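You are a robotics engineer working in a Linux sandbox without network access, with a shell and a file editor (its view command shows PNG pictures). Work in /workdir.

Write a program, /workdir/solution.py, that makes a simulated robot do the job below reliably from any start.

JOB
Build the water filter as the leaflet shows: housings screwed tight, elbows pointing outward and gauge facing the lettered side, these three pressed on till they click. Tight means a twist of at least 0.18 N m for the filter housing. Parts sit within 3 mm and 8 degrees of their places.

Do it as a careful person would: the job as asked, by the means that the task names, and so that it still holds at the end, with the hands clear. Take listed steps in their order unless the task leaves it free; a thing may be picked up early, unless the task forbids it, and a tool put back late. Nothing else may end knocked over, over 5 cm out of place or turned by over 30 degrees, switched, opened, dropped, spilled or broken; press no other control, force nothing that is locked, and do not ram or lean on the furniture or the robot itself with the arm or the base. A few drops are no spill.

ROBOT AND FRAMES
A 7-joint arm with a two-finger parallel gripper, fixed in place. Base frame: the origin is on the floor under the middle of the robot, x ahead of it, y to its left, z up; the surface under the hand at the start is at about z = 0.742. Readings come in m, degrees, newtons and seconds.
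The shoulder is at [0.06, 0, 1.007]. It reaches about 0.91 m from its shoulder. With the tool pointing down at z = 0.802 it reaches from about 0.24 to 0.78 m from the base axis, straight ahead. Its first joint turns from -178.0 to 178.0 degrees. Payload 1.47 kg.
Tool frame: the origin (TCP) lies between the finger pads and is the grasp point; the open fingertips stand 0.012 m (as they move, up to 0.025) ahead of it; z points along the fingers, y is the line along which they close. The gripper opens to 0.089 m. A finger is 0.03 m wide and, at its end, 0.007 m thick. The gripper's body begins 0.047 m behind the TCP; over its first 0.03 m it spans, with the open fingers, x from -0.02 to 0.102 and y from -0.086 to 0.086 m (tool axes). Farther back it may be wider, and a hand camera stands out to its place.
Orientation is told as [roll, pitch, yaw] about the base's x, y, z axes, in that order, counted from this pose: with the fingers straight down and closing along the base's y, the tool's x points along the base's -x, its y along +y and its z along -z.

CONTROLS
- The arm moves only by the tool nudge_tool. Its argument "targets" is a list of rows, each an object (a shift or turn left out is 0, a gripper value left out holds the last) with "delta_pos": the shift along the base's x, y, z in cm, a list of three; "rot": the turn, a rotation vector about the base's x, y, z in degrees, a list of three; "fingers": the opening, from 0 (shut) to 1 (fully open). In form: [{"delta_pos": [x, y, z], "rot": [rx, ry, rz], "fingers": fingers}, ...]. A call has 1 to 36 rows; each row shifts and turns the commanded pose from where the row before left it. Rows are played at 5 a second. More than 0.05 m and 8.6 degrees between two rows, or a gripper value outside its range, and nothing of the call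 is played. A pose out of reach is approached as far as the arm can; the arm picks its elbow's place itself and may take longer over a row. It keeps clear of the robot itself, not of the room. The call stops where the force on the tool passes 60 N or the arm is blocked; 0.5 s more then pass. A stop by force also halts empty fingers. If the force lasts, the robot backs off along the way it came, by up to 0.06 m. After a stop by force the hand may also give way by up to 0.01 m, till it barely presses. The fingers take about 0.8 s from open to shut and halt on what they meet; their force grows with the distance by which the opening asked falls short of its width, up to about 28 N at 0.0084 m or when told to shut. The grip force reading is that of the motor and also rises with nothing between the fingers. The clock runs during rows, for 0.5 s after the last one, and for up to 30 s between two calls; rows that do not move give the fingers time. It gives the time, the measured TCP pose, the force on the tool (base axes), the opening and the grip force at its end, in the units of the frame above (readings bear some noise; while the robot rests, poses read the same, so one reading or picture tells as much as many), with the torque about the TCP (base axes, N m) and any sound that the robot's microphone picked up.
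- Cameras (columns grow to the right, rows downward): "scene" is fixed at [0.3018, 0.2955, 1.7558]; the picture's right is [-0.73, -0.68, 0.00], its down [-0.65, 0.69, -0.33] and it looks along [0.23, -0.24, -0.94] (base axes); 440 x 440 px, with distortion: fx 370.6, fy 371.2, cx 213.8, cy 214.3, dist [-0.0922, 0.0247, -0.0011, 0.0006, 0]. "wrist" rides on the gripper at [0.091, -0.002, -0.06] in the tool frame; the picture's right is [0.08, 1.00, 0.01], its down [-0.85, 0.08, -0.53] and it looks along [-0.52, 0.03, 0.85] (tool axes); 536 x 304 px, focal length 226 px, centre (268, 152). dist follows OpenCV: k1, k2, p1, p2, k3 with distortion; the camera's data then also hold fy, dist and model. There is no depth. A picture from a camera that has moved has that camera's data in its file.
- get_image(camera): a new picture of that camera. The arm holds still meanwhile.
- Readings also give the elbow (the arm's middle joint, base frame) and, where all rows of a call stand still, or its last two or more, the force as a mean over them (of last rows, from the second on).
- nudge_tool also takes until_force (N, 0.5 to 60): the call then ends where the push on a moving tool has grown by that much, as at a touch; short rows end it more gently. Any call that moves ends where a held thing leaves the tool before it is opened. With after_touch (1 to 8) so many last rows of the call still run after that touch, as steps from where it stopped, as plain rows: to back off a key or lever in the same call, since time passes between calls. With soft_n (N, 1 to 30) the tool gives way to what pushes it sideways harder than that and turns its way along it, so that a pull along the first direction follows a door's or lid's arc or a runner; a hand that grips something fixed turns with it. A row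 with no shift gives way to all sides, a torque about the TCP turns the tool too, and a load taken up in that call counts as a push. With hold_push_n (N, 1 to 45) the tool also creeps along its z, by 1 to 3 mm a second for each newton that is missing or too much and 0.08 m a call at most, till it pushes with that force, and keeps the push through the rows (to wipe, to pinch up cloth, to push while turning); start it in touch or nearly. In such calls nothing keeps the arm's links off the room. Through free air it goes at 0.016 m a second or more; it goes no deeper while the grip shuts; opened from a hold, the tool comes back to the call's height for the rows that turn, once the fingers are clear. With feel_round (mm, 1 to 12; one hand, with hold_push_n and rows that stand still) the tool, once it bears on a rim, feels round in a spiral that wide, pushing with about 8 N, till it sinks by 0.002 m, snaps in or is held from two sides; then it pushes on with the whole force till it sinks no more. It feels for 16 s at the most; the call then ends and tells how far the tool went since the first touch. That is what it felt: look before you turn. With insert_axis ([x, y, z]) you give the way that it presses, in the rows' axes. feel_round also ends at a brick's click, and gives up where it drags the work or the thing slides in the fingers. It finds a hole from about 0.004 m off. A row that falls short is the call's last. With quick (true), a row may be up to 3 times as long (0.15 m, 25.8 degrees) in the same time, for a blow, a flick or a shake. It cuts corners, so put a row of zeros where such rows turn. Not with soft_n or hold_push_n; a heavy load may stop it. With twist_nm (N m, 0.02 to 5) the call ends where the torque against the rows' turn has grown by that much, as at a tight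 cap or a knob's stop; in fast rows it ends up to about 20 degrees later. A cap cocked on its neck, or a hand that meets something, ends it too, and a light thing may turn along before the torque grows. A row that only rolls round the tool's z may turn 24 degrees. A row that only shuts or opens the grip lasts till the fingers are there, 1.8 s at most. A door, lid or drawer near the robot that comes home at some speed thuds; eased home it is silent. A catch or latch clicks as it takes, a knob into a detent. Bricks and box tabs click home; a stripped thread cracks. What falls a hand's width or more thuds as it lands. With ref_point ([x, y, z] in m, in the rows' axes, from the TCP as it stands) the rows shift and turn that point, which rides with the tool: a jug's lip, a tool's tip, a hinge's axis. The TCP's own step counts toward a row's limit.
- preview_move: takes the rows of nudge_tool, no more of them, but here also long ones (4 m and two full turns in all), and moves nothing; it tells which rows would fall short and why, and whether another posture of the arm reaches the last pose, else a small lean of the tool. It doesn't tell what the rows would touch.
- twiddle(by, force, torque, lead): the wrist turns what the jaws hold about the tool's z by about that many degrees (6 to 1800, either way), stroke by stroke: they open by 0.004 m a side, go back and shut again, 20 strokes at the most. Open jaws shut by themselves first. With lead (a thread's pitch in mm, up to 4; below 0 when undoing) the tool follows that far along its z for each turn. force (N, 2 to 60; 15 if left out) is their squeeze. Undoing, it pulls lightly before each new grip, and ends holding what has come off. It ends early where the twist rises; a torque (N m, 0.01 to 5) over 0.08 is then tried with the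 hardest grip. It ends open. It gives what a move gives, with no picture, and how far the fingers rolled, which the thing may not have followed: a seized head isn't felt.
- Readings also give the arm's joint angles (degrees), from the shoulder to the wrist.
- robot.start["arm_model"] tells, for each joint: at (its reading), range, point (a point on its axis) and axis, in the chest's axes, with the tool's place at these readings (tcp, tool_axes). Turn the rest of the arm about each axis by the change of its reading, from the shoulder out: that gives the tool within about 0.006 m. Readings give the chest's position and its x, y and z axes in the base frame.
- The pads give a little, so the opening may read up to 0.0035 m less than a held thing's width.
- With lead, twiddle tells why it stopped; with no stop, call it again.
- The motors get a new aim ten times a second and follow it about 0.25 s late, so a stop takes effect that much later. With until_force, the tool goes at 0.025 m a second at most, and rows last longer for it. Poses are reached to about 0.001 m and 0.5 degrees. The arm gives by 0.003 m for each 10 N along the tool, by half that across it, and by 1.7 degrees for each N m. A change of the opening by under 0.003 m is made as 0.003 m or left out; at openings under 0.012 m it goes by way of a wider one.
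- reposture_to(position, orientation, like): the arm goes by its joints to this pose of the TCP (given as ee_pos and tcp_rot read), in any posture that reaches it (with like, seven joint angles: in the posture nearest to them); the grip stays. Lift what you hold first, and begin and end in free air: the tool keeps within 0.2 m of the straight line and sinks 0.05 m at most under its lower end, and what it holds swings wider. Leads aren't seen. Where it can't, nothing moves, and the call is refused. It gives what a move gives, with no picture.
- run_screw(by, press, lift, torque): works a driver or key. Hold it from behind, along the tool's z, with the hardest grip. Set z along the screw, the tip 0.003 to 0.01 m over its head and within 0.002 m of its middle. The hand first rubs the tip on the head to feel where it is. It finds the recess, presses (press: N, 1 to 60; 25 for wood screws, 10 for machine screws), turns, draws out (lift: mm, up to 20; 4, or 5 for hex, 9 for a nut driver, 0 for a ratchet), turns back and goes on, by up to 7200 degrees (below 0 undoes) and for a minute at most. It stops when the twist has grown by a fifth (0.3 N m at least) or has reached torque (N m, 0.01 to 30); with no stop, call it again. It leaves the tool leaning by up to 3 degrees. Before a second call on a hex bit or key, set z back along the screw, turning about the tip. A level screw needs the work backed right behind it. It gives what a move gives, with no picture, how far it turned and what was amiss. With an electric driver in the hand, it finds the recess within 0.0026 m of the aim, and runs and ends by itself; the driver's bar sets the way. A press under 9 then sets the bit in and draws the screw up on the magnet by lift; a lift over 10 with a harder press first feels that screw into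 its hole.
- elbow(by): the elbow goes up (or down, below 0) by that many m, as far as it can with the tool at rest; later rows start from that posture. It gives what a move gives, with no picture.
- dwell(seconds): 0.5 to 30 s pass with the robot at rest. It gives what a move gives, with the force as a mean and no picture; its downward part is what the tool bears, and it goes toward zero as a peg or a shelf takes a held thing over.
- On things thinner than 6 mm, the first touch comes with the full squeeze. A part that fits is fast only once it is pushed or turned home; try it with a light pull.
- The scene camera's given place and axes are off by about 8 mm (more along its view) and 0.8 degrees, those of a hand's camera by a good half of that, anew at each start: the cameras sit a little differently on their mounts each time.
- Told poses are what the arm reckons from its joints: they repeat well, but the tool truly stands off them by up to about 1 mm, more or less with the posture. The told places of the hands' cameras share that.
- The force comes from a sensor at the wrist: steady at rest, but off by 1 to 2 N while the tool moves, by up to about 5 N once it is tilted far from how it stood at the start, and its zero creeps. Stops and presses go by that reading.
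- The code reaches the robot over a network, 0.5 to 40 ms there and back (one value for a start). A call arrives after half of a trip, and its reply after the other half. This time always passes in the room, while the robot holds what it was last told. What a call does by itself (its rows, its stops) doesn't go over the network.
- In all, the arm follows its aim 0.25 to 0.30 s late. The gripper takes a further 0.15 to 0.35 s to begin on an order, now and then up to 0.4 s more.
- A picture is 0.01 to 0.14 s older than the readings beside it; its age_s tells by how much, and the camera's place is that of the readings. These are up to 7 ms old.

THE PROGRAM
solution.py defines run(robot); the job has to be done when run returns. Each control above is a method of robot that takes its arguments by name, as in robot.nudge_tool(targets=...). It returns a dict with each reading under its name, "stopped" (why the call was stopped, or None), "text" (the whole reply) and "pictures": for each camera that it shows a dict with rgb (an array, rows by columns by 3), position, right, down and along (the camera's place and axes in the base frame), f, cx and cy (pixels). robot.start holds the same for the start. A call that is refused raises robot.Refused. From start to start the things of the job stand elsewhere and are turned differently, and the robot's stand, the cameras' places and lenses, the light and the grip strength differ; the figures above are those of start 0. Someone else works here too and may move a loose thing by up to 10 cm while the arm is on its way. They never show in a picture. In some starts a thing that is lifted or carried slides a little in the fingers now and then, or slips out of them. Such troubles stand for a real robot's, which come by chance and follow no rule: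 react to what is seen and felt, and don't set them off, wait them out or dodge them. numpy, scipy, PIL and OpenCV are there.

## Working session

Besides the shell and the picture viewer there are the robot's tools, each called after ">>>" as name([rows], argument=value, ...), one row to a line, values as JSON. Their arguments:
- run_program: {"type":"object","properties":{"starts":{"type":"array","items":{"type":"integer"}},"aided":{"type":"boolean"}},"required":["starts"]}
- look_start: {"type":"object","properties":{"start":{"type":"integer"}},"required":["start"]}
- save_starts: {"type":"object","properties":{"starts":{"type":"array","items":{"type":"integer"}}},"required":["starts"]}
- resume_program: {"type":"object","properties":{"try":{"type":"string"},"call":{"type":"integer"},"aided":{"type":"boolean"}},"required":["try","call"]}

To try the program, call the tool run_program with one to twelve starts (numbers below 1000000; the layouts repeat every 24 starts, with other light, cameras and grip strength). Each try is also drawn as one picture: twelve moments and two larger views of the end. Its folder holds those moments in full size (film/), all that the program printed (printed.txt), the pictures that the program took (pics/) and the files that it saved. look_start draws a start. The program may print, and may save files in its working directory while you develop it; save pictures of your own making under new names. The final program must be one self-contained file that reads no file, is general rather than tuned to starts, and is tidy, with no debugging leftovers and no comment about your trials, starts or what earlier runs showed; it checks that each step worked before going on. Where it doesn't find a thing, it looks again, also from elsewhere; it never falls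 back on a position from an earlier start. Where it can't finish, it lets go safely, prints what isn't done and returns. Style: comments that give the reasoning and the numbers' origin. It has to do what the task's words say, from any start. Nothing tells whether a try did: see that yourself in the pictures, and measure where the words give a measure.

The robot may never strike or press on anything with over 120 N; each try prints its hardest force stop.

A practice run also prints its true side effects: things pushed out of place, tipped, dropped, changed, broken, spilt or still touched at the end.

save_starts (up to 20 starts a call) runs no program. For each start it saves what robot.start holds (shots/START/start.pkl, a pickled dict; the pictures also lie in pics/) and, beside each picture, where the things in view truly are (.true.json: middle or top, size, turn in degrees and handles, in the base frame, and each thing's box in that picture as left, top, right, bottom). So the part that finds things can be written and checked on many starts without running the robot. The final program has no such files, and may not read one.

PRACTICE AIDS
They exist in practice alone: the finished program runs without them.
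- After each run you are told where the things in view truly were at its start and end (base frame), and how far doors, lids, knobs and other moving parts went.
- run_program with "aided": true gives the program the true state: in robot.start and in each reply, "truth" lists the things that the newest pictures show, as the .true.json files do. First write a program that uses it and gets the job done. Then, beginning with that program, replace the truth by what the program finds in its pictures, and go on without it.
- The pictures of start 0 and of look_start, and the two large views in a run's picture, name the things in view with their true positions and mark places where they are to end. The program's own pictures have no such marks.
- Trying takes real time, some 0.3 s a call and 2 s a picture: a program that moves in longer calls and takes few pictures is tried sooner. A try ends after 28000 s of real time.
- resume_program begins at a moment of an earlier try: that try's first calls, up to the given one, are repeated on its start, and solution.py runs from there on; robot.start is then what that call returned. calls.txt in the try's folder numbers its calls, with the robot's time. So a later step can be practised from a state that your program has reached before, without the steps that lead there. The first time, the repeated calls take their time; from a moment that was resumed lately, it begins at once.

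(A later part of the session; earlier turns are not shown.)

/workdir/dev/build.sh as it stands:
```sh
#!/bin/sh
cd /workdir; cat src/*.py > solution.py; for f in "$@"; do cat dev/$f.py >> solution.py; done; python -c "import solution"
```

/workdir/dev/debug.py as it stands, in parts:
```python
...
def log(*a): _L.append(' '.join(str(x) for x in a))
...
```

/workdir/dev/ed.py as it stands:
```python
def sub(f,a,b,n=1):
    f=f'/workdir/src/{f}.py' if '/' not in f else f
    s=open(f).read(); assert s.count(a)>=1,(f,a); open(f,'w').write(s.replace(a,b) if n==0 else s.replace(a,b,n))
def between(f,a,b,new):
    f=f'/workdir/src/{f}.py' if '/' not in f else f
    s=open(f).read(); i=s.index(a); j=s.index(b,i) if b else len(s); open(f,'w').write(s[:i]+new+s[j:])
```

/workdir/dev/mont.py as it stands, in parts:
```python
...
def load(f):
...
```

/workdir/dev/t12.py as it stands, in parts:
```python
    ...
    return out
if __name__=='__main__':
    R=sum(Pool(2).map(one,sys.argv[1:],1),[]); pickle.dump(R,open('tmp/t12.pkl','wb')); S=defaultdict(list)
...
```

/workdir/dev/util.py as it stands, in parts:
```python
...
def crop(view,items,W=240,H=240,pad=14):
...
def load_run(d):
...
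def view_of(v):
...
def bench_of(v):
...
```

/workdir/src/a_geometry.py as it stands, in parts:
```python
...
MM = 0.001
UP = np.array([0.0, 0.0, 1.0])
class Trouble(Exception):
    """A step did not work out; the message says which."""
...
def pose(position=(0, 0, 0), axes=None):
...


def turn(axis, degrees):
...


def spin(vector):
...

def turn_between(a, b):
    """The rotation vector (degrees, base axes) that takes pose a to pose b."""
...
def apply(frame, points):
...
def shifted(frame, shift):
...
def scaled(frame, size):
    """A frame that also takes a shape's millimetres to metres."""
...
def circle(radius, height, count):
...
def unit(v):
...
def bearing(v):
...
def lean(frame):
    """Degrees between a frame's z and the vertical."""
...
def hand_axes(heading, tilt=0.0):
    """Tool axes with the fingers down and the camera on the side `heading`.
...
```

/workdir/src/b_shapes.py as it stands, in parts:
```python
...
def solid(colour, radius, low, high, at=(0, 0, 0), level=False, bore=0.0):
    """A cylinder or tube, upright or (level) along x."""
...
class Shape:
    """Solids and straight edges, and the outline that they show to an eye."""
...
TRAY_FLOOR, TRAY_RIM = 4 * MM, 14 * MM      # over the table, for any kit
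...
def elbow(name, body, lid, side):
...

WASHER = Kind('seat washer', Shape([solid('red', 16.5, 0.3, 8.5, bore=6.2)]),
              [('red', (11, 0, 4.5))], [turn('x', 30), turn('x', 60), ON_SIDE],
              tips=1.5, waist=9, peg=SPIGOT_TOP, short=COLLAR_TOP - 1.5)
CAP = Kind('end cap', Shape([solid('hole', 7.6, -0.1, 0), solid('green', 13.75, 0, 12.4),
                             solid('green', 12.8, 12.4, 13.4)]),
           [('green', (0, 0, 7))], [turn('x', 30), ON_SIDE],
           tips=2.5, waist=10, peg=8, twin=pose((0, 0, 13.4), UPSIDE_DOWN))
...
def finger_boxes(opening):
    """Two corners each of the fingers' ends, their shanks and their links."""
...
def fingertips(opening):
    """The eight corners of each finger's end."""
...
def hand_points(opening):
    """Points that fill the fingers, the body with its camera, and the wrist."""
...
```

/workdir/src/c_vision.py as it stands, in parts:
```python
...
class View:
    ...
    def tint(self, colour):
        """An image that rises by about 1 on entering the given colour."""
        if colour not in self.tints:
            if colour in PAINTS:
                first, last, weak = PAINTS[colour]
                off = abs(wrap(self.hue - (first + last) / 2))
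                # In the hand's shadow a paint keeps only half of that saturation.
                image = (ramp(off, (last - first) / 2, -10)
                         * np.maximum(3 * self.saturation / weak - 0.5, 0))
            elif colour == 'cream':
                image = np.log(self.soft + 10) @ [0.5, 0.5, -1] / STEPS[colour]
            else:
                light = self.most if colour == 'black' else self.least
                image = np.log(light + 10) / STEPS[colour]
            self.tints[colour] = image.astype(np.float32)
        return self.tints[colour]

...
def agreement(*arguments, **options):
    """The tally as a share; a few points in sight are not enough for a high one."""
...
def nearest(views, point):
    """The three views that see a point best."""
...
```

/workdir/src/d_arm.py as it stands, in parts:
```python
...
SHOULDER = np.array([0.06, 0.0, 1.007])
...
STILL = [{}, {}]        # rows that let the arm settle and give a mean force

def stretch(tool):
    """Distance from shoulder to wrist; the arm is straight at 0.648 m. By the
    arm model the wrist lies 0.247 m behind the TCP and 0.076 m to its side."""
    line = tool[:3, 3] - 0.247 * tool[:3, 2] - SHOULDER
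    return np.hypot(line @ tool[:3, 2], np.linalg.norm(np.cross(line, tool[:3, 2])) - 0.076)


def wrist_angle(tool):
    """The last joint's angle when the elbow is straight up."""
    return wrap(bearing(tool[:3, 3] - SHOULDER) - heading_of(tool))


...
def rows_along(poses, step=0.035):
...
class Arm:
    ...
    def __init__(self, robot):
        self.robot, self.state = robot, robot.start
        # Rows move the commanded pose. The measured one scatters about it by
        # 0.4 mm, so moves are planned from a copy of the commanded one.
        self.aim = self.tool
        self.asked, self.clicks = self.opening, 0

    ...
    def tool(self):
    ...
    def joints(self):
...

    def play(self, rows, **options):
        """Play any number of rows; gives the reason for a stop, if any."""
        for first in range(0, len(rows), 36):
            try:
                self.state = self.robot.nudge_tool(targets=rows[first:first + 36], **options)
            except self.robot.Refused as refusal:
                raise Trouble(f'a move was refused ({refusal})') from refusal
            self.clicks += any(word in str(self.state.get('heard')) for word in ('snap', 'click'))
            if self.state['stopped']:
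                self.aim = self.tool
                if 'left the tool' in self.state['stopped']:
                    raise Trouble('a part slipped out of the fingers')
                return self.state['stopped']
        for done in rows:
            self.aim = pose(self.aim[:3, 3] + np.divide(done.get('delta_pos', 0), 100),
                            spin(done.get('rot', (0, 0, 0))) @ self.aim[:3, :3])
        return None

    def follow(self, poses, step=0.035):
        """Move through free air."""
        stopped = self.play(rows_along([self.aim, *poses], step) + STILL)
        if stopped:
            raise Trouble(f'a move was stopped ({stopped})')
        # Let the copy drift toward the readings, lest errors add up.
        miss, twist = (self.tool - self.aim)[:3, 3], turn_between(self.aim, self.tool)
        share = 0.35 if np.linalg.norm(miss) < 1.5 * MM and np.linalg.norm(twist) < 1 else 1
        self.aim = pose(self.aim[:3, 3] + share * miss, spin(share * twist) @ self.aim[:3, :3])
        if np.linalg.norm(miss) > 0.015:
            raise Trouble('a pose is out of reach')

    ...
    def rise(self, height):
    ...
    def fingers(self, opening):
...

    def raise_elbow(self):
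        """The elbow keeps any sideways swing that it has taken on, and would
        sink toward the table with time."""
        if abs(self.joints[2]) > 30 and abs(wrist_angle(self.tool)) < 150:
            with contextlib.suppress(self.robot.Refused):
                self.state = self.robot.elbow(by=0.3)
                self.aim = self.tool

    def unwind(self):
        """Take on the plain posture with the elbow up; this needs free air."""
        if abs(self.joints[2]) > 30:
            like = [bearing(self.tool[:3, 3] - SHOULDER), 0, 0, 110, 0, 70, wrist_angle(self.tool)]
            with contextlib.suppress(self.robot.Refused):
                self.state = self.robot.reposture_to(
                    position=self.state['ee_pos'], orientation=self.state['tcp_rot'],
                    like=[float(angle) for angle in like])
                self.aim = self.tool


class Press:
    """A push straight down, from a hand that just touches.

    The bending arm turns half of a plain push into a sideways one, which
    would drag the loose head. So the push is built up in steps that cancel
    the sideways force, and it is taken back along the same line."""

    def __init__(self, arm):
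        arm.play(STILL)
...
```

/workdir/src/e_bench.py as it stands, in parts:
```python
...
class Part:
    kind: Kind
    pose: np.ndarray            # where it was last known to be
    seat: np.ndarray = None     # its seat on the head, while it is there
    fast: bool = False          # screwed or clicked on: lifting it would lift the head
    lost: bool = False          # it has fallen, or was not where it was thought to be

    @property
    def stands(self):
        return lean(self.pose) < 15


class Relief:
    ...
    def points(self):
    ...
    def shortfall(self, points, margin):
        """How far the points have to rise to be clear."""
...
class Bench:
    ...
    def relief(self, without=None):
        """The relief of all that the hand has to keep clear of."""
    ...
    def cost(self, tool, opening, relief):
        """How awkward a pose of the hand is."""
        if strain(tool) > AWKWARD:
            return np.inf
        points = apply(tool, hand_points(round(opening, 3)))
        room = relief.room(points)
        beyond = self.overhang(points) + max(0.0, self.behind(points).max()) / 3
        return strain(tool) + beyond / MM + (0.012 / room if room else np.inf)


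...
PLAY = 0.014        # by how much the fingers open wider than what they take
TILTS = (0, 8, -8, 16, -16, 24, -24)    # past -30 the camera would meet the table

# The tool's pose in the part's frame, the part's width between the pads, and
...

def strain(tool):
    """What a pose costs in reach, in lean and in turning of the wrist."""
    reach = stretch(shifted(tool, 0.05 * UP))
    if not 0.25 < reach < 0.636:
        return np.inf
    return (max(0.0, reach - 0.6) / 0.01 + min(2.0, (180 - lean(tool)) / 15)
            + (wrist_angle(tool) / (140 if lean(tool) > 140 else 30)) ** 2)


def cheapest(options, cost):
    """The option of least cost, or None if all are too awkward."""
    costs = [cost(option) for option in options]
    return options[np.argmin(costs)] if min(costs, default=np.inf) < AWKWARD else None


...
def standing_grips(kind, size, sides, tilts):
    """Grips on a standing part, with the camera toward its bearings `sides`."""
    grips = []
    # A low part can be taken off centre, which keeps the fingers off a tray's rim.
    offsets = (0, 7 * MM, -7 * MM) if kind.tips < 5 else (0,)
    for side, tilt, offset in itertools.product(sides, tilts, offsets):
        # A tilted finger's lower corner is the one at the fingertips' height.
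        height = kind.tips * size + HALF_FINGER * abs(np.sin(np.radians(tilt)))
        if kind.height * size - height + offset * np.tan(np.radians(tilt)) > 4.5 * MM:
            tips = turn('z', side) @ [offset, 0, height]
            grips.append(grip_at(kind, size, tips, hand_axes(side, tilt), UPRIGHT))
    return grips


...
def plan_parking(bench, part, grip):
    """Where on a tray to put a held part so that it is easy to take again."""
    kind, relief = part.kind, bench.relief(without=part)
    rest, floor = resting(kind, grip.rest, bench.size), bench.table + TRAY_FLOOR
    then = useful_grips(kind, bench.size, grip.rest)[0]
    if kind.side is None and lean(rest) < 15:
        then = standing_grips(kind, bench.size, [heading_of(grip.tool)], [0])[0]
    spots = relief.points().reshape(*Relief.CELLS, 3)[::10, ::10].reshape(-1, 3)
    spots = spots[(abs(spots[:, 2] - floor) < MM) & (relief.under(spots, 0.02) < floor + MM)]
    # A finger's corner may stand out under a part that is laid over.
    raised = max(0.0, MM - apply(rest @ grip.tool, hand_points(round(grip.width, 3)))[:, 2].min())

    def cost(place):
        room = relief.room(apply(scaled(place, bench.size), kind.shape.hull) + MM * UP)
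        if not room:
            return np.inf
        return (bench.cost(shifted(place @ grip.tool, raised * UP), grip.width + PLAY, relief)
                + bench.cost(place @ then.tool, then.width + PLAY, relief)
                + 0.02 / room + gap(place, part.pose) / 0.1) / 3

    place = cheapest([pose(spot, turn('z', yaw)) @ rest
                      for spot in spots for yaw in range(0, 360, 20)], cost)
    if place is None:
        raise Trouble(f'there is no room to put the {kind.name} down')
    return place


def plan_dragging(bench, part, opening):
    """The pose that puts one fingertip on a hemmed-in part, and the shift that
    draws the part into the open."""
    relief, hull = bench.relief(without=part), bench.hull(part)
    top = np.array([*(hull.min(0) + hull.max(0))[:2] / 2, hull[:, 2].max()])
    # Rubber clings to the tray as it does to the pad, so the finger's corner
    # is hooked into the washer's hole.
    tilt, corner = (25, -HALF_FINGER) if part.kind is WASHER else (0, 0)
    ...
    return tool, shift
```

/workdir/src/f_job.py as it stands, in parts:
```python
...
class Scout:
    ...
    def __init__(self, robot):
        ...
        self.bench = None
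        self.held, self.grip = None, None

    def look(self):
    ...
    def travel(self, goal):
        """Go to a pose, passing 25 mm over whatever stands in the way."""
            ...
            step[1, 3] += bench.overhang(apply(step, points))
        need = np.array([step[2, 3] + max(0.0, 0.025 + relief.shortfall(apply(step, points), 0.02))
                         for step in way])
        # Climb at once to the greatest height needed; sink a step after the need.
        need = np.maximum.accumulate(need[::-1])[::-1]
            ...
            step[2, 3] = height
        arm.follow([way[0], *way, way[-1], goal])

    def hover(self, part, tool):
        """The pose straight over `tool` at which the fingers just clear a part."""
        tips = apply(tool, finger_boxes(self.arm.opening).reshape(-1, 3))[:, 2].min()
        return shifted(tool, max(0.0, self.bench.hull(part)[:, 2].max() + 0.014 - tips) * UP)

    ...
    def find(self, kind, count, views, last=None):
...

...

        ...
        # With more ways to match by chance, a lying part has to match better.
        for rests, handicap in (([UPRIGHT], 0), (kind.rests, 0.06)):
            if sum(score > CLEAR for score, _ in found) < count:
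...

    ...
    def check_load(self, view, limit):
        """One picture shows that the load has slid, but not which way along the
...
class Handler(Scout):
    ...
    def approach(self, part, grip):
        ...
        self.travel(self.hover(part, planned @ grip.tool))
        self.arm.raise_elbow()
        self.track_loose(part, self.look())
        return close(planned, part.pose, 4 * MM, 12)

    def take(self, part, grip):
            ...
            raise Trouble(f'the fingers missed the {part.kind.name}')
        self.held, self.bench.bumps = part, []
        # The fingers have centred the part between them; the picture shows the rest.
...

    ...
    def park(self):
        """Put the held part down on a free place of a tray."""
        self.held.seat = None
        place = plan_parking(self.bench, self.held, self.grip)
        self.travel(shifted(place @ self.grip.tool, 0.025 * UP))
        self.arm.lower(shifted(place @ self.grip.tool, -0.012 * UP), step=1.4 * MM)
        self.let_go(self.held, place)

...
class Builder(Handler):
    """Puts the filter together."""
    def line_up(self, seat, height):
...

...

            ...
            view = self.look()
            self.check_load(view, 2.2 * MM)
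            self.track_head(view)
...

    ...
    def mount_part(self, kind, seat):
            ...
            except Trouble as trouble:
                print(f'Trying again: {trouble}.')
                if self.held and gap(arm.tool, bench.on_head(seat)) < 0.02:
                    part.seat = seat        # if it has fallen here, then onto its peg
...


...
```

View /workdir/tmp/m.png

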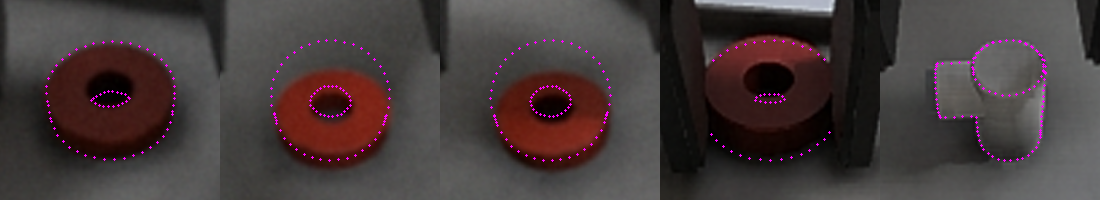

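```bash
cd /workdir && grep -h 'found seat washer \[\[' runs/019_start*/log.txt | cut -c21-170; for k in 'end cap' 'filter housing' 'inlet elbow' 'pressure gauge' 'cartridge' 'outlet elbow'; do echo $k; grep -h "found $k \[\[" runs/019_start*/log.txt | sed -E 's/.*[a-z] \[\[(.*)\]\] cpu.*/\1|/; s/0\.//g; s/,//g' | tr -d '\n'; echo; done
cat > /tmp/q.py <<'EOF'
import sys; sys.path.insert(0,'/workdir/dev')
from util import *
V=load_run('019_start4'); v=V[17]; W=[view_of(dict(x,mount=v['mount'])) for x in V[9:17]]; b=bench_of(v); ims=[]
for xy in ((.393,.251),(.406,.185)):
    P=pose((*xy,b.table+.004))
    for w in nearest(W,P[:3,3]): ims.append(crop(w,[(WASHER.shape,scaled(P,b.size))],170,170)); print(agreement(WASHER.shape,P,b.size,[w]),end='')
Image.fromarray(np.hstack(ims)).save('/workdir/tmp/m.png')
EOF
python /tmp/q.py
```

```text
 [[0.98, 0.97, 0.92]] cpu 1 [[416.0, 289.0, 745.0, 0], [435.0, 383.0, 745.0, 0], [449.0, 433.0, 745.0, 0]]
 [[0.89, 0.86, 0.8, 0.46]] cpu 1 [[462.0, 499.0, 737.0, 0], [433.0, 347.0, 736.0, 0], [418.0, 403.0, 736.0, 0]]
 [[0.97, 0.96, 0.95]] cpu 1 [[562.0, 418.0, 752.0, 0], [548.0, 327.0, 751.0, 0], [496.0, 220.0, 752.0, 0]]
 [[1.0, 0.92, 0.84, 0.5]] cpu 1 [[436.0, 229.0, 745.0, 0], [471.0, 370.0, 745.0, 0], [431.0, 295.0, 745.0, 0]]
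 [[0.87, 0.8, 0.74, 0.43], [0.89, 0.87, 0.84, 0.79, 0.37]] cpu 6 [[383.0, 130.0, 749.0, 0], [407.0, 182.0, 756.0, 26], [393.0, 247.0, 756.0, 25]]
 [[0.82]] cpu 0 [[405.0, 185.0, 748.0, 0]]
 [[0.81]] cpu 0 [[392.0, 251.0, 749.0, 0]]
 [[1.0, 0.98, 0.98, 0.39]] cpu 1 [[408.0, 258.0, 743.0, 0], [410.0, 341.0, 743.0, 0], [381.0, 439.0, 743.0, 0]]
 [[0.92]] cpu 0 [[399.0, 422.0, 743.0, 0]]
 [[1.0, 0.99, 0.98]] cpu 1 [[402.0, 311.0, 741.0, 0], [401.0, 435.0, 741.0, 0], [406.0, 382.0, 741.0, 0]]
 [[0.92, 0.91, 0.84, 0.28, 0.26]] cpu 1 [[435.0, 271.0, 741.0, 0], [436.0, 414.0, 741.0, 0], [401.0, 362.0, 741.0, 0]]
end cap
1.0 1.0 1.0|1.0|1.0 1.0 1.0|1.0 1.0 1.0|1.0 1.0 99|1.0 1.0 1.0|1.0 1.0 1.0|1.0 1.0 1.0|1.0 1.0 1.0|
filter housing
97 96 89|95 91 87|94 88 86|97 91 88|96 9 89|97 89 87|91 91 76|98 86 84|
inlet elbow
97 35 27|99 43 38 36 3|1.0 34 31 3|1.0 44 39 36 34|1.0 34 33 32 24|99 32 29|98 34 31 29|99 34 34 32 3|
pressure gauge
79|74 33 32 29] [53 45 42 4 39|88 51 31 31|95|72 48 26 25] [66 54 52 42 39|92 33 32 28|83 77 44 43 39|78 36 31|
cartridge
98 89 86 47 47|98 88 85 58 52|98 95 72 52 52] [73 67 65 65 59|99 89 8 48 45|98 92 78 48 45|97 96 77 57 48|97 93 86 63 56|99 87 84 51 51|
outlet elbow
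89 72 62 61 56|92 71 67 66 63|94 66 64 63 6|93 7 64 63 63|94 65 61 59 56|9 62 61 59 55|67 64 6 56 45] [86 76 73 71 63|91 66 63 63 63|9 68 66 63 6|
[0.82][0.68][0.7][1.][0.71][0.73]
```

View /workdir/tmp/m.png

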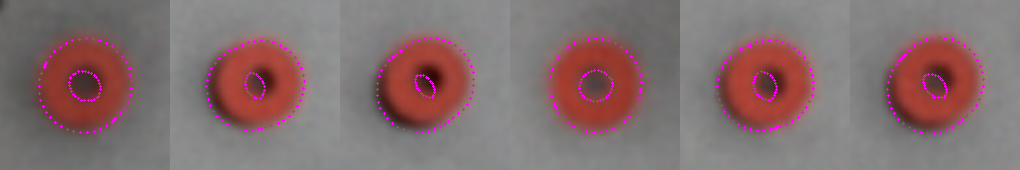

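```bash
cd /workdir && cat > dev/fk.py <<'EOF'
import sys; sys.path.insert(0,'/workdir/dev')
from util import *
M=pickle.load(open('/workdir/shots/0/start.pkl','rb'))['arm_model']
def fk(q):
    T=pose((0,0,1.007)); P=[]
    for a,p,d in zip(M['axis'],M['point'],np.subtract(q,M['at'])):
        P.append(apply(T,p)); T=T@pose(p,spin(unit(np.array(a))*d))@pose(-np.array(p))
    return T@pose(M['tcp'],np.array(M['tool_axes']).T),np.array(P)
def ik(G,q3,q7=None):
    f=lambda q:np.r_[(fk(q)[0]-G)[:3,3]*1e3,turn_between(G,fk(q)[0]),(q[2]-q3)*.1,0 if q7 is None else (q[6]-q7)*.1]
    r=min((least_squares(f,[bearing(G[:3,3])-q3,20,q3,110,q5,q6,q7 or 0],bounds=np.array(M['range']).T) for q5,q6 in ((0,-40),(0,60),(60,-50),(-60,-50))),key=lambda r:r.cost); return r.x,r.cost
if __name__=='__main__':
    G=pose([0.5077,-0.3174,0.8314],turn('xyz',[1.6,82.8,147.0])@hand_axes(180)); q,c=ik(G,55.3,-62.1); print(q,c,fk(q)[1][[3,4,6]].round(3).tolist())
    for r in (.5,.6,.7):
        for t in (45,55,62):
            q,c=ik(pose((r,0,.775),hand_axes(0,t)),0); print(r,t,q.round(),round(c,2),fk(q)[1][[3,4]].round(3).tolist())
EOF
python dev/fk.py; ls runs/019_start5/film | tail -4; python -c "
from PIL import Image
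Image.open('/workdir/runs/019_start5/film.png').crop((280,690,520,870)).resize((720,540),Image.LANCZOS).save('/workdir/tmp/m.png')"
```

```text
[-90.29  82.34  55.33 137.26 -17.79 -82.01 -62.09] 4.825233873311758e-06 [[0.102, -0.295, 1.016], [0.341, -0.121, 0.827], [0.385, -0.233, 0.85]]
0.5 45 [  0.  27.  -0. 161.   0. -52.  -0.] 0.0 [[0.238, 0.0, 1.245], [0.272, -0.0, 0.896]]
0.5 55 [  0.  38.   0. 159.   0. -72.  -0.] 0.0 [[0.283, 0.0, 1.204], [0.254, -0.0, 0.854]]
0.5 62 [  0.  47.  -0. 156.   0. -85.  -0.] 0.0 [[0.31, 0.0, 1.169], [0.246, -0.0, 0.824]]
0.6 45 [  0.  32.  -0. 142.   0. -39.  -0.] 0.0 [[0.259, 0.0, 1.228], [0.372, 0.0, 0.896]]
0.6 55 [  0.  40.   0. 142.   0. -57.  -0.] 0.0 [[0.288, 0.0, 1.199], [0.354, -0.0, 0.854]]
0.6 62 [  0.  46.   0. 140.   0. -68.  -0.] 0.0 [[0.307, 0.0, 1.173], [0.346, -0.0, 0.824]]
0.7 45 [  0.  40.  -0. 121.   0. -27.  -0.] 0.0 [[0.29, 0.0, 1.196], [0.472, 0.0, 0.896]]
0.7 55 [  0.  46.   0. 122.   0. -43.  -0.] 0.0 [[0.307, 0.0, 1.173], [0.454, 0.0, 0.854]]
0.7 62 [  0.  51.  -0. 121.   0. -54.  -0.] 0.0 [[0.32, 0.0, 1.151], [0.446, 0.0, 0.824]]
08_767s.png
09_901s.png
10_1058s.png
11_1177s.png
```

View /workdir/tmp/m.png

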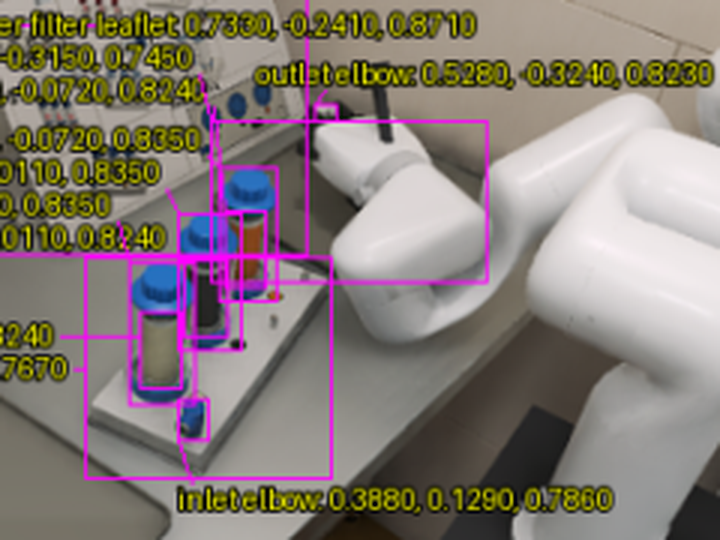

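```bash
cd /workdir
grep -c ' elb ' runs/019_start*/log.txt | tr '\n' ' '; grep -h -B1 ' elb ' runs/019_start9/log.txt runs/019_start0/log.txt | sed -E 's/ t[0-9.]+//; s/F \[.*q3,7/q/; s/,//g' | head -8 | cut -c1-210; grep -n "wrist_at\|'hole'" src/*.py | cut -c1-80
```

```text
runs/019_start0/log.txt:3 runs/019_start1/log.txt:1 runs/019_start10/log.txt:3 runs/019_start11/log.txt:2 runs/019_start4/log.txt:7 runs/019_start5/log.txt:1 runs/019_start6/log.txt:4 runs/019_start9/log.txt:2     # 46 nud 28  [0.4352 0.2712 0.787] [0.1 0.2 -160.2] q 48.8 37.8 
    # 47 elb 0 {'by': 0.3} [0.436 0.2722 0.7871] [0.1 0.2 -160.2] q 41.4 33.5 ['out of reach approached as far as the arm can: row 1']
--
    # 63 nud 25  [0.4018 0.3625 0.7863] [-0.3 -0.2 -179.5] q 35.0 61.9 
    # 64 elb 0 {'by': 0.3} [0.4017 0.3625 0.7864] [-0.3 -0.2 -179.4] q 25.1 56.8 ['out of reach approached as far as the arm can: row 1']
--
    # 45 nud 28  [0.4217 0.2933 0.7915] [0.1 0.1 -140.4] q 39.9 15.4 
    # 46 elb 0 {'by': 0.3} [0.4214 0.2934 0.7912] [0.0 0.0 -140.4] q 26.3 9.1 ['out of reach approached as far as the arm can: row 1']
src/b_shapes.py:13:COLOURS = ['hidden', 'hole', 'dark', 'red', 'green', 'blue', 
src/b_shapes.py:160:    shape = Shape([solid('hole', 6.5, -0.1, 0), solid('pale'
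src/b_shapes.py:180:CAP = Kind('end cap', Shape([solid('hole', 7.6, -0.1, 0), so
src/c_vision.py:7:STEPS = {'black': -0.4, 'hole': -0.35, 'dark': -0.12,
```

```bash
cd /workdir && cat > /tmp/e6.py <<'EOF'
import sys; sys.path.insert(0,'dev')
from ed import *
sub('b_shapes',"Shape([solid('red', 16.5, 0.3, 8.5, bore=6.2)])","Shape([solid('red', 16.5, 0.3, 8.5), solid('hole', 6.3, 8.5, 8.6)])")
sub('c_vision',"light = self.most if colour == 'black' else self.least","light = self.most if colour in ('black', 'hole') else self.least")
sub('f_job','(kind.rests, 0.06)','(kind.rests, 0.1)')
sub('f_job','self.check_load(view, 2.2 * MM)','self.check_load(view, 2.6 * MM)')
between('d_arm','def stretch(tool):','def wrist_angle','''def leftward(tool):
    """The level direction across the arm when its elbow is up."""
    return unit(np.cross(UP, tool[:3, 3] - 0.247 * tool[:3, 2] - SHOULDER))


def wrist_at(tool):
    """By the arm model the wrist lies 0.247 m behind the TCP and 0.076 m inward."""
    return tool[:3, 3] - 0.247 * tool[:3, 2] + 0.076 * unit(np.cross(leftward(tool), tool[:3, 2]))


def wrist_points(tool, depth):
    """The wrist's underside. It is 0.055 m thick around its middle, and its
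    bracket stands out 0.1 m: sideways while the elbow is up, else downward too."""
    return wrist_at(tool) + np.vstack([circle(r, -depth, 20) for r in (0.02, 0.06, 0.1)])


''')
sub('d_arm','self.asked, self.clicks = self.opening, 0','self.asked, self.clicks, self.knocks = self.opening, 0, 0')
between('d_arm','''        """Move through free air."""''',"        # Let the copy drift",'''        """Move through free air; after a stop, back off along the way."""
        way = [self.aim, *poses]
        stopped = self.play(rows_along(way, step) + STILL)
        if stopped:
            self.knocks += 1
            passed = np.argmin([np.linalg.norm(each - self.tool) for each in poses])
            self.play(rows_along([self.aim, *way[passed::-1][:4]], step) + STILL)
            raise Trouble(f'a move was stopped ({stopped})')
''')
between('d_arm','    def raise_elbow(self):','class Press','''    def raise_elbow(self):
        """The elbow keeps any sideways swing that it has taken on. Near the last
        joint's end that swing is needed; elsewhere it is undone."""
        if self.swing > 0.05 and abs(wrist_angle(self.tool)) < 150:
            with contextlib.suppress(self.robot.Refused):
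                self.state = self.robot.elbow(by=0.3)
                self.aim = self.tool

    def unwind(self):
        """Take on the plain posture with the elbow up; this needs free air."""
        if self.swing > 0.05 or abs(self.joints[2]) > 30:
            like = [bearing(self.tool[:3, 3] - SHOULDER), 0, 0, 110, 0, 70, wrist_angle(self.tool)]
            with contextlib.suppress(self.robot.Refused):
                self.state = self.robot.reposture_to(
                    position=self.state['ee_pos'], orientation=self.state['tcp_rot'],
                    like=[float(angle) for angle in like])
                self.aim = self.tool


''')
sub('d_arm','''    def play(self, rows''','''    @property
    def swing(self):
        return abs((self.state['elbow'] - SHOULDER) @ leftward(self.tool))

    def play(self, rows''')
sub('e_bench','''        points = apply(tool, hand_points(round(opening, 3)))
        room = relief.room(points)
''','''        points = apply(tool, hand_points(round(opening, 3)))
        room = relief.room(np.vstack([points, wrist_points(tool, 0.06)]))
''')
between('e_bench','def strain(tool):','def cheapest','''def strain(tool):
    """What a pose costs in reach, in lean and in turning of the wrist. The arm is
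    straight with the wrist 0.648 m from the shoulder. A hand that is laid over
    has to be far out and point away from the robot, or the elbow swings down."""
    reach = np.linalg.norm(wrist_at(shifted(tool, 0.05 * UP)) - SHOULDER)
    least, easy_turn = (0.16, 140) if lean(tool) > 140 else (0.29, 15)
    if not least < reach < 0.636:
        return np.inf
    return (max(0.0, reach - 0.6, least + 0.05 - reach) / 0.01 + min(2.0, (180 - lean(tool)) / 15)
            + (wrist_angle(tool) / easy_turn) ** 2)


''')
sub('e_bench','''TILTS = (0, 8, -8, 16, -16, 24, -24)    # past -30 the camera would meet the table
''','''TILTS = (0, 8, -8, 16, -16, 24, -28)    # farther down, the camera would meet the table
FLATTEST = 62       # the tilt past which the wrist would meet the table
''')
sub('e_bench','''    grips = []
    for (side, angle), tilt, deepest in itertools.product(
            ways, (-24, -16, -8) if righting else TILTS, (0.012, 0.005)):
''','''    tilts = [tilt for tilt in TILTS if not righting or min(fallen, 90) + tilt <= FLATTEST]
    grips = []
    for (side, angle), tilt, deepest in itertools.product(ways, tilts, (0.012, 0.005)):
''')
sub('e_bench','''    """Where on a tray to put a held part so that it is easy to take again."""''','''    """Where on a tray to put a held part so that it is easy to take again, or None."""''')
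between('e_bench','    place = cheapest([pose(spot','def plan_dragging','''    return cheapest([pose(spot, turn('z', yaw)) @ rest
                     for spot in spots for yaw in range(0, 360, 15)], cost)


''')
sub('f_job','''        need = np.array([step[2, 3] + max(0.0, 0.025 + relief.shortfall(apply(step, points), 0.02))
                         for step in way])
''','''        swept = (np.vstack([apply(step, points), wrist_points(step, 0.11)]) for step in way)
        need = np.array([step[2, 3] + max(0.0, 0.025 + relief.shortfall(body, 0.02))
                         for step, body in zip(way, swept)])
''')
sub('f_job','''        arm.follow([way[0], *way, way[-1], goal])
''','''        arm.follow([way[0], *way])
        arm.raise_elbow()
        arm.follow([goal], step=0.02)
''')
sub('f_job','''        self.arm.raise_elbow()
        self.track_loose''','''        self.track_loose''')
sub('f_job','finger_boxes(self.arm.opening).reshape(-1, 3))','np.vstack(fingertips(self.arm.opening)))')
sub('f_job','''        self.held, self.grip = None, None
''','''        self.held, self.grip, self.origin = None, None, None
''')
sub('f_job','self.held, self.bench.bumps = part, []','self.held, self.origin, self.bench.bumps = part, part.pose, []')
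sub('f_job','''        """Put the held part down on a free place of a tray."""''','''        """Put the held part down on a free place of a tray, or else back where it was."""''')
sub('f_job','''        self.travel(shifted(place @ self.grip.tool, 0.025 * UP))
''','''        if place is None or self.arm.knocks > 1:
            place = self.origin
        self.travel(shifted(place @ self.grip.tool, 0.025 * UP))
''')
sub('f_job','''                print(f'Trying again: {trouble}.')
''','''                if arm.knocks > 2:      # something unseen is in the arm's way
                    raise
                print(f'Trying again: {trouble}.')
''')
EOF
python /tmp/e6.py; python dev/lint.py
cat > dev/inject.py <<'EOF'


# ======================= practice only: lay parts over on their tray, to exercise the recovery
_rng = np.random.default_rng(); _left = {'seat washer': 0, 'cartridge': 1, 'end cap': 1, 'filter housing': 1, 'inlet elbow': 1, 'outlet elbow': 1, 'pressure gauge': 1}
_put_on = Builder.put_on
def _drop(self, seat, offsets):
    part = self.held; key = next(k for k in _left if k in part.kind.name)
    if not _left[key]: return _put_on(self, seat, offsets)
    _left[key] -= 1; b = self.bench; relief = b.relief(without=part)
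    free = ndimage.distance_transform_edt(abs(relief.height - b.table - TRAY_FLOOR) < MM).ravel(); P = relief.points()
    ok = (np.hypot(P[:, 0], P[:, 1]) > 0.55) & (P[:, 1] * (self.origin - b.head)[1, 3] > 0); free = free * ok
    spot = _rng.choice(P[free > 0.6 * free.max()]); tilt = 85 if part.kind in (CAP, WASHER) else 42
    T = pose(spot, hand_axes(bearing(spot - SHOULDER) + _rng.uniform(-1, 1) * (5 if tilt > 50 else 30), tilt)); Q = T @ np.linalg.inv(self.grip.tool)
    H = apply(scaled(Q, b.size), part.kind.shape.hull); T = shifted(T, (spot[2] - H[:, 2].min() + (0.11 if tilt > 50 else 0.02)) * UP)
    T = shifted(T, max(0, 0.01 + relief.shortfall(apply(T, hand_points(0.089)), 0.005)) * UP)
    self.travel(T); log('   INJECT', part.kind.name, self.arm.robot.n)
    self.arm.fingers(0.089); self.arm.rise(0.08); self.arm.play(STILL * 5)
    raise Trouble('x')
Builder.put_on = _drop
def print(*a, _p=print):
    if not str(a[0]).startswith('Trying'): _p(*a)
EOF
dev/build.sh debug inject; python dev/t12.py 019_start4 019_start11 2>&1 | tail -30 | cut -c1-150
```

```text
head filter he 87 [0.78 0.89 0.95 0.99] [0.55 0.61 0.77 0.9 ]
load carbon ca 4 [0.91 0.92 0.96 0.99] [0.05 0.1  0.52 0.86] [-0. -0.  0.  0.] [0.06 0.1  0.53 0.86]
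load end cap 12 [0.84 0.9  0.95 1.  ] [0.06 0.1  0.3  1.27] [-0. -0. -0.  0.] [0.07 0.1  0.33 1.44]
load filter ho 21 [0.59 0.65 0.82 0.98] [0.04 0.13 0.39 1.09] [-0.   -0.    0.    0.01] [0.06 0.13 0.39 1.1 ]
load inlet elb 4 [0.73 0.8  0.97 1.  ] [0.11 0.14 0.23 1.03] [-0. -0. -0.  0.] [0.1  0.14 0.22 1.07]
load outlet el 6 [0.67 0.67 0.71 0.95] [0.18 0.26 0.59 1.25] [-0.01 -0.01  0.    0.01] [0.19 0.3  0.62 1.33]
load pressure  4 [0.79 0.79 0.83 0.89] [0.23 0.32 0.58 0.71] [-0.   -0.    0.    0.01] [0.26 0.34 0.62 0.88]
load seat wash 18 [0.59 0.7  0.85 1.  ] [0.07 0.14 0.34 1.7 ] [-0.   -0.    0.    0.02] [0.09 0.11 0.39 1.72]
load sediment  6 [0.83 0.83 0.85 0.88] [0.56 0.6  0.97 2.04] [-0.01 -0.01 -0.    0.  ] [0.57 0.62 1.07 2.1 ]
load softener  4 [0.81 0.83 0.89 0.92] [0.21 0.26 1.08 2.02] [-0. -0.  0.  0.] [0.28 0.32 1.13 2.07]
loose carbon ca 2 [0.87 0.88 0.9  0.93] [0.77 0.95 1.67 2.57]
loose end cap 6 [0.99 0.99 1.   1.  ] [0.68 0.73 1.26 2.04]
loose filter ho 6 [0.88 0.92 0.97 1.  ] [0.1  0.22 0.47 1.22]
loose inlet elb 2 [0.87 0.88 0.93 0.99] [0.51 0.52 0.57 0.63] [-1.9  -1.65 -0.65  0.6 ]
loose outlet el 4 [0.67 0.71 0.86 0.92] [0.12 0.28 0.84 1.23] [-1.5  -1.08  0.25  1.8 ]
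loose pressure  2 [0.79 0.8  0.84 0.88] [0.26 0.28 0.36 0.46] [-1.  -0.9 -0.5  0. ] [ 8.49  9.54 13.75 19.01]
loose seat wash 6 [0.93 0.96 1.   1.  ] [0.38 0.39 0.45 1.55]
loose sediment  3 [0.91 0.91 0.92 0.94] [0.63 0.74 1.15 1.16]
loose softener  2 [0.84 0.85 0.87 0.9 ] [1.04 1.21 1.88 2.72]
seat carbon ca 2 [0.96 0.96 0.96 0.96] [0.3  0.31 0.36 0.41]
seat end cap 6 [0.89 0.93 1.   1.  ] [0.3  0.33 0.49 0.72]
seat filter ho 24 [0.7  0.74 0.79 0.85] [0.22 0.36 0.72 1.72]
seat inlet elb 2 [0.89 0.89 0.92 0.95] [0.53 0.56 0.66 0.78] [-1.2  -1.16 -1.   -0.8 ]
seat outlet el 2 [0.55 0.57 0.61 0.67] [0.49 0.49 0.53 0.57] [1.4  1.62 2.5  3.6 ]
seat pressure  2 [0.81 0.81 0.84 0.88] [0.09 0.12 0.22 0.34] [-0.5  -0.49 -0.45 -0.4 ] [14.8  14.83 14.95 15.1 ]
seat seat wash 6 [0.64 0.65 0.76 0.9 ] [2.64 2.7  2.95 3.08]
seat sediment  2 [0.88 0.89 0.92 0.95] [0.3  0.31 0.38 0.47]
seat softener  2 [0.85 0.86 0.87 0.89] [0.64 0.69 0.88 1.12]
```

>>> run_program(starts=[3,7], aided=true)

```text
start 3: the program ran to its end; ended at 2725 s after 1364 calls; force stops 0; side effects: none; picture: runs/020_start3/film.png
truly, at the start (base frame, m): filter head middle [0.55, 0.051, 0.776], turned -90.0 degrees; seat washer middle [0.46, 0.449, 0.756], turned -173.0 degrees; end cap middle [0.519, 0.477, 0.758], turned -37.0 degrees; sediment cartridge middle [0.602, 0.442, 0.797], turned 145.0 degrees; seat washer middle [0.428, 0.37, 0.756], turned -93.0 degrees; end cap middle [0.522, 0.392, 0.758], turned 5.0 degrees; carbon cartridge middle [0.62, 0.377, 0.797], turned -177.0 degrees; seat washer middle [0.42, 0.293, 0.756], turned 100.0 degrees; end cap middle [0.502, 0.283, 0.758], turned -171.0 degrees; softener cartridge middle [0.609, 0.275, 0.797], turned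 44.0 degrees; inlet elbow middle [0.389, -0.198, 0.768], turned 45.0 degrees; outlet elbow middle [0.404, -0.322, 0.768], turned -32.0 degrees; filter housing middle [0.545, -0.156, 0.817], turned -147.0 degrees; pressure gauge middle [0.446, -0.234, 0.78], turned 12.0 degrees; filter housing middle [0.536, -0.262, 0.817], turned -79.0 degrees; filter housing middle [0.537, -0.37, 0.817], turned -63.0 degrees
truly, at the end (base frame, m): filter head middle [0.549, 0.049, 0.776], turned -92.0 degrees; sediment cartridge middle [0.569, 0.131, 0.832], turned 103.0 degrees; carbon cartridge middle [0.566, 0.048, 0.832], turned 110.0 degrees; softener cartridge middle [0.564, -0.035, 0.832], turned -166.0 degrees; inlet elbow middle [0.514, 0.175, 0.795], turned -92.0 degrees; outlet elbow middle [0.525, -0.078, 0.788], turned -7.0 degrees; filter housing middle [0.569, 0.131, 0.844], turned -21.0 degrees; pressure gauge middle [0.446, -0.234, 0.78], turned 12.0 degrees; filter housing middle [0.566, 0.048, 0.844], turned -137.0 degrees; filter housing middle [0.563, -0.035, 0.844], turned 132.0 degrees; parts tray middle [0.498, -0.256, 0.754], turned -94.0 degrees
Not done: the outlet elbow could not be mounted. Still to mount: outlet elbow, pressure gauge.

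start 7: the program ran to its end; ended at 924 s after 435 calls; force stops 0; side effects: none; picture: runs/020_start7/film.png
truly, at the start (base frame, m): filter head middle [0.547, 0.041, 0.777], turned -105.0 degrees; seat washer middle [0.425, 0.456, 0.755], turned 95.0 degrees; end cap middle [0.499, 0.457, 0.757], turned 106.0 degrees; sediment cartridge middle [0.608, 0.443, 0.8], turned -176.0 degrees; seat washer middle [0.439, 0.367, 0.755], turned 134.0 degrees; end cap middle [0.502, 0.386, 0.757], turned -26.0 degrees; carbon cartridge middle [0.579, 0.384, 0.8], turned -113.0 degrees; seat washer middle [0.437, 0.284, 0.755], turned 86.0 degrees; end cap middle [0.511, 0.282, 0.757], turned -17.0 degrees; softener cartridge middle [0.598, 0.281, 0.8], turned 62.0 degrees; inlet elbow middle [0.382, -0.161, 0.768], turned -37.0 degrees; outlet elbow middle [0.338, -0.3, 0.768], turned -3.0 degrees; filter housing middle [0.508, -0.183, 0.822], turned 69.0 degrees; pressure gauge middle [0.4, -0.256, 0.781], turned -66.0 degrees; filter housing middle [0.519, -0.258, 0.822], turned 25.0 degrees; filter housing middle [0.497, -0.354, 0.822], turned 2.0 degrees
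truly, at the end (base frame, m): filter head middle [0.547, 0.041, 0.777], turned -105.0 degrees; end cap middle [0.499, 0.458, 0.757], turned 106.0 degrees; sediment cartridge middle [0.589, 0.125, 0.839], turned 130.0 degrees; end cap middle [0.503, 0.39, 0.757], turned -26.0 degrees; carbon cartridge middle [0.566, 0.036, 0.839], turned -167.0 degrees; end cap middle [0.542, 0.389, 0.764], turned -19.0 degrees; softener cartridge middle [0.542, -0.052, 0.839], turned 110.0 degrees; inlet elbow middle [0.382, -0.161, 0.768], turned -37.0 degrees; outlet elbow middle [0.338, -0.3, 0.768], turned -3.0 degrees; filter housing middle [0.508, -0.183, 0.822], turned 69.0 degrees; pressure gauge middle [0.4, -0.256, 0.781], turned -66.0 degrees; filter housing middle [0.519, -0.258, 0.822], turned 25.0 degrees; filter housing middle [0.497, -0.354, 0.822], turned 2.0 degrees; parts tray middle [0.46, -0.261, 0.753], turned -102.0 degrees
Not done: the end cap could not be mounted. Still to mount: end cap, end cap, end cap, filter housing, filter housing, filter housing, inlet elbow, outlet elbow, pressure gauge.
```

```bash
cd /workdir && cat > dev/rec <<'EOF'
#!/usr/bin/env python
# compact story of the steps that had trouble: rec RUN [name] [maxlines]
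import sys,re
T=open(f'/workdir/runs/{sys.argv[1]}/log.txt').read().split('\n> ')[1:]
for t in T:
    L=t.split('\n')
    if not ('!!' in t or 'INJECT' in t) or (len(sys.argv)>2 and sys.argv[2] not in L[0]): continue
    out=[]
    for l in L[1:]:
        if m:=re.match(r'   (loose|seat) (v\d+) [a-z ]*([\d.]+)( height \S+)?.*?(tilt \S+)?$',l): out.append(f"{m[1]} {m[2]} {m[3]}{m[4] or ''} {(m[5] or '')[5:]}")
        elif m:=re.match(r'   found ([a-z ]*) (\[\[.*\]\]) cpu \d+ (.*)',l): out.append('found '+m[1][:3]+' '+'/'.join(str(x[0]) for x in eval(m[2]) if x)+' '+str([int(x) for x in eval(m[3])[0]]).replace(' ',''))
        elif m:=re.match(r'   grip heading (\S+) tilt (\S+)',l): out.append(f'grip {m[1]},{m[2]}')
        elif m:=re.match(r'  (park|drag_clear|put_on|press_on).*call (\d+)',l): out.append(f'{m[1]}@{m[2]}')
        elif m:=re.match(r'  !! (\S+) (v\d+) call (\d+) score (\S+) (.*)',l): out.append(f"!!{m[1]} {m[2]}@{m[3]} {m[4]} {m[5][-22:]}\n  ")
        elif 'leant' in l: out.append('LEANT')
        elif 'INJECT' in l: out.append('INJ')
    print(L[0][11:],'\n  ','\n'.join('; '.join(out).split('\n')[:int(sys.argv[3]) if len(sys.argv)>3 else 5]))
EOF
chmod +x dev/rec; dev/rec 020_start3; dev/rec 020_start7; tail -qn1 runs/020*/log.txt
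```

```text
softener cartridge (call 104) 
   loose v32 0.86 0/0.0; grip 29,0; INJ; found sof 0.32/0.97 [490,334,770,91]; loose v42 0.93 89/90.4; grip -157,-27; park@149; loose v44 0.89 0/0.0; grip 30,0; put_on@165; seat v47 0.87 height 0.8 0/0.0
end cap (call 211) 
   loose v56 1.00 0/0.0; grip 60,0; INJ; found end 0.75/0.89 [654,229,766,89]; drag_clear@246; loose v66 1.00 90/90.9; !!fetch v66@253 1.00 o be drawn clear first
  ; found end 0.74/1.0 [647,235,766,91]; drag_clear@274; loose v75 1.00 90/89.9; !!fetch v75@281 1.00 o be drawn clear first
  ; found end 0.71/0.99 [641,249,766,91]; loose v84 0.63 90/88.5; loose v85 1.00 90/89.0; grip -159,8; park@314; loose v87 1.00 90/88.7; grip 111,-28; park@327; loose v89 1.00 0/0.0; grip 30,0; put_on@341; seat v92 1.00 height -1.0 0/0.0
filter housing (call 387) 
   loose v101 0.97 0/0.0; grip -21,0; INJ; found fil 0.72 [679,-262,783,92]; drag_clear@421; loose v111 0.64 96/90.5; !!fetch v111@428 0.64 o be drawn clear first
  ; found fil 0.84 [681,-256,787,94]; drag_clear@449; !!track_loose v120@453 0.43 no longer where it was
  ; found fil 0.76 [681,-256,784,93]; drag_clear@474; !!track_loose v129@478 0.24 no longer where it was
  ; found fil 0.74 [680,-259,783,93]; drag_clear@499; loose v138 0.59 97/90.6; !!fetch v138@506 0.59 o be drawn clear first
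  ; found fil 0.82 [680,-258,787,93]; loose v147 0.73 96/93.9; grip -18,0; park@535; loose v149 0.82 91/92.7; grip 132,-27; park@549; loose v151 0.98 0/0.0; loose v152 0.96 0/0.0; grip 30,0; put_on@567; seat v156 0.91 height 7.0 0/0.0; seat v157 0.91 height 4.4 0/0.0; seat v158 0.91 height 2.6 0/0.0; seat v159 0.90 height 0.5 0/0.0; seat v160 0.90 height -0.0 0/0.0
filter housing (call 656) 
   loose v161 0.99 0/0.0; grip -30,0; put_on@664; !!put_on v170@702 0.90 s not go onto its seat
  ; park@703; loose v179 0.88 0/0.0; grip 30,0; put_on@736; seat v183 0.87 height 6.7 0/0.0; seat v184 0.86 height 4.7 0/0.0; seat v185 0.87 height 2.5 0/0.0; seat v186 0.86 height 0.4 0/0.0; seat v187 0.88 height 0.2 0/0.0
filter housing (call 823) 
   loose v188 0.99 0/0.0; grip 70,0; put_on@831; !!check_load v196@861 0.78 as slid in the fingers
  ; park@862; loose v205 0.97 0/0.0; grip -20,0; put_on@896; seat v209 0.92 height 7.0 0/0.0; seat v210 0.93 height 5.1 0/0.0; seat v211 0.91 height 2.6 0/0.0; seat v212 0.93 height 1.0 0/0.0; seat v213 0.93 height 0.7 0/0.0
inlet elbow (call 982) 
   loose v214 0.97 0/0.0; grip -46,-8; INJ; found inl 0.72/0.99 [574,-234,763,91]; loose v224 0.98 90/89.5; grip -9,-1; park@1024; loose v226 1.00 90/90.8; grip -101,-28; park@1037; loose v228 1.00 0/0.0; grip 148,-8; put_on@1050; seat v231 0.90 height 1.3 0/0.0; press_on@1060
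outlet elbow (call 1072) 
   loose v232 0.71 0/0.0; grip 57,0; park@1081; loose v234 0.87 0/0.0; grip 91,-8; INJ; found out 0.73/0.83 [588,-233,752,0]; loose v244 0.62 90/0.0; loose v245 0.59 90/0.0; grip 173,-8; put_on@1133; !!check_load v247@1136 0.71 as slid in the fingers
  ; park@1137; loose v256 0.72 90/0.0; loose v257 0.74 90/0.0; grip -1,-8; put_on@1176; seat v260 0.56 height -0.9 90/0.0; press_on@1186; !!press_on v260@1189 0.56 lbow is not to be felt
  ; seat v269 0.53 height -1.5 90/0.0; press_on@1214; !!press_on v269@1217 0.53 lbow is not to be felt
  ; seat v278 0.55 height -1.6 90/0.0; press_on@1242; !!press_on v278@1245 0.55 lbow is not to be felt
  ; seat v287 0.55 height -1.3 90/0.0; press_on@1270; !!press_on v287@1273 0.55 lbow is not to be felt
softener cartridge (call 101) 
   loose v32 0.89 0/0.0; grip 8,0; INJ; found sof 0.43/0.97 [502,340,770,91]; loose v42 0.92 89/90.2; grip -117,-27; park@144; loose v44 0.90 0/0.0; grip 70,0; put_on@159; seat v47 0.85 height 0.2 0/0.0
end cap (call 205) 
   loose v56 0.99 0/0.0; grip 70,0; INJ; found end 0.73/0.83 [535,396,751,0]; !!track_loose v66@246 0.45 no longer where it was
  ; found end 0.74/0.87 [531,386,765,91]; drag_clear@267; loose v75 0.76 90/88.8; !!fetch v75@274 0.76 o be drawn clear first
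  ; found end 0.88 [543,393,750,0]; !!track_loose v84@299 0.43 no longer where it was
  ; found end 0.79 [543,395,751,0]; !!track_loose v93@325 0.46 no longer where it was
  ; found end 0.87 [544,393,750,0]; !!track_loose v102@350 0.44 no longer where it was
END calls 1364 pictures 315 cpu 363 lowest elbow (1.054, 151) q3 161.0
END calls 435 pictures 131 cpu 143 lowest elbow (1.1399, 217) q3 117.9
```

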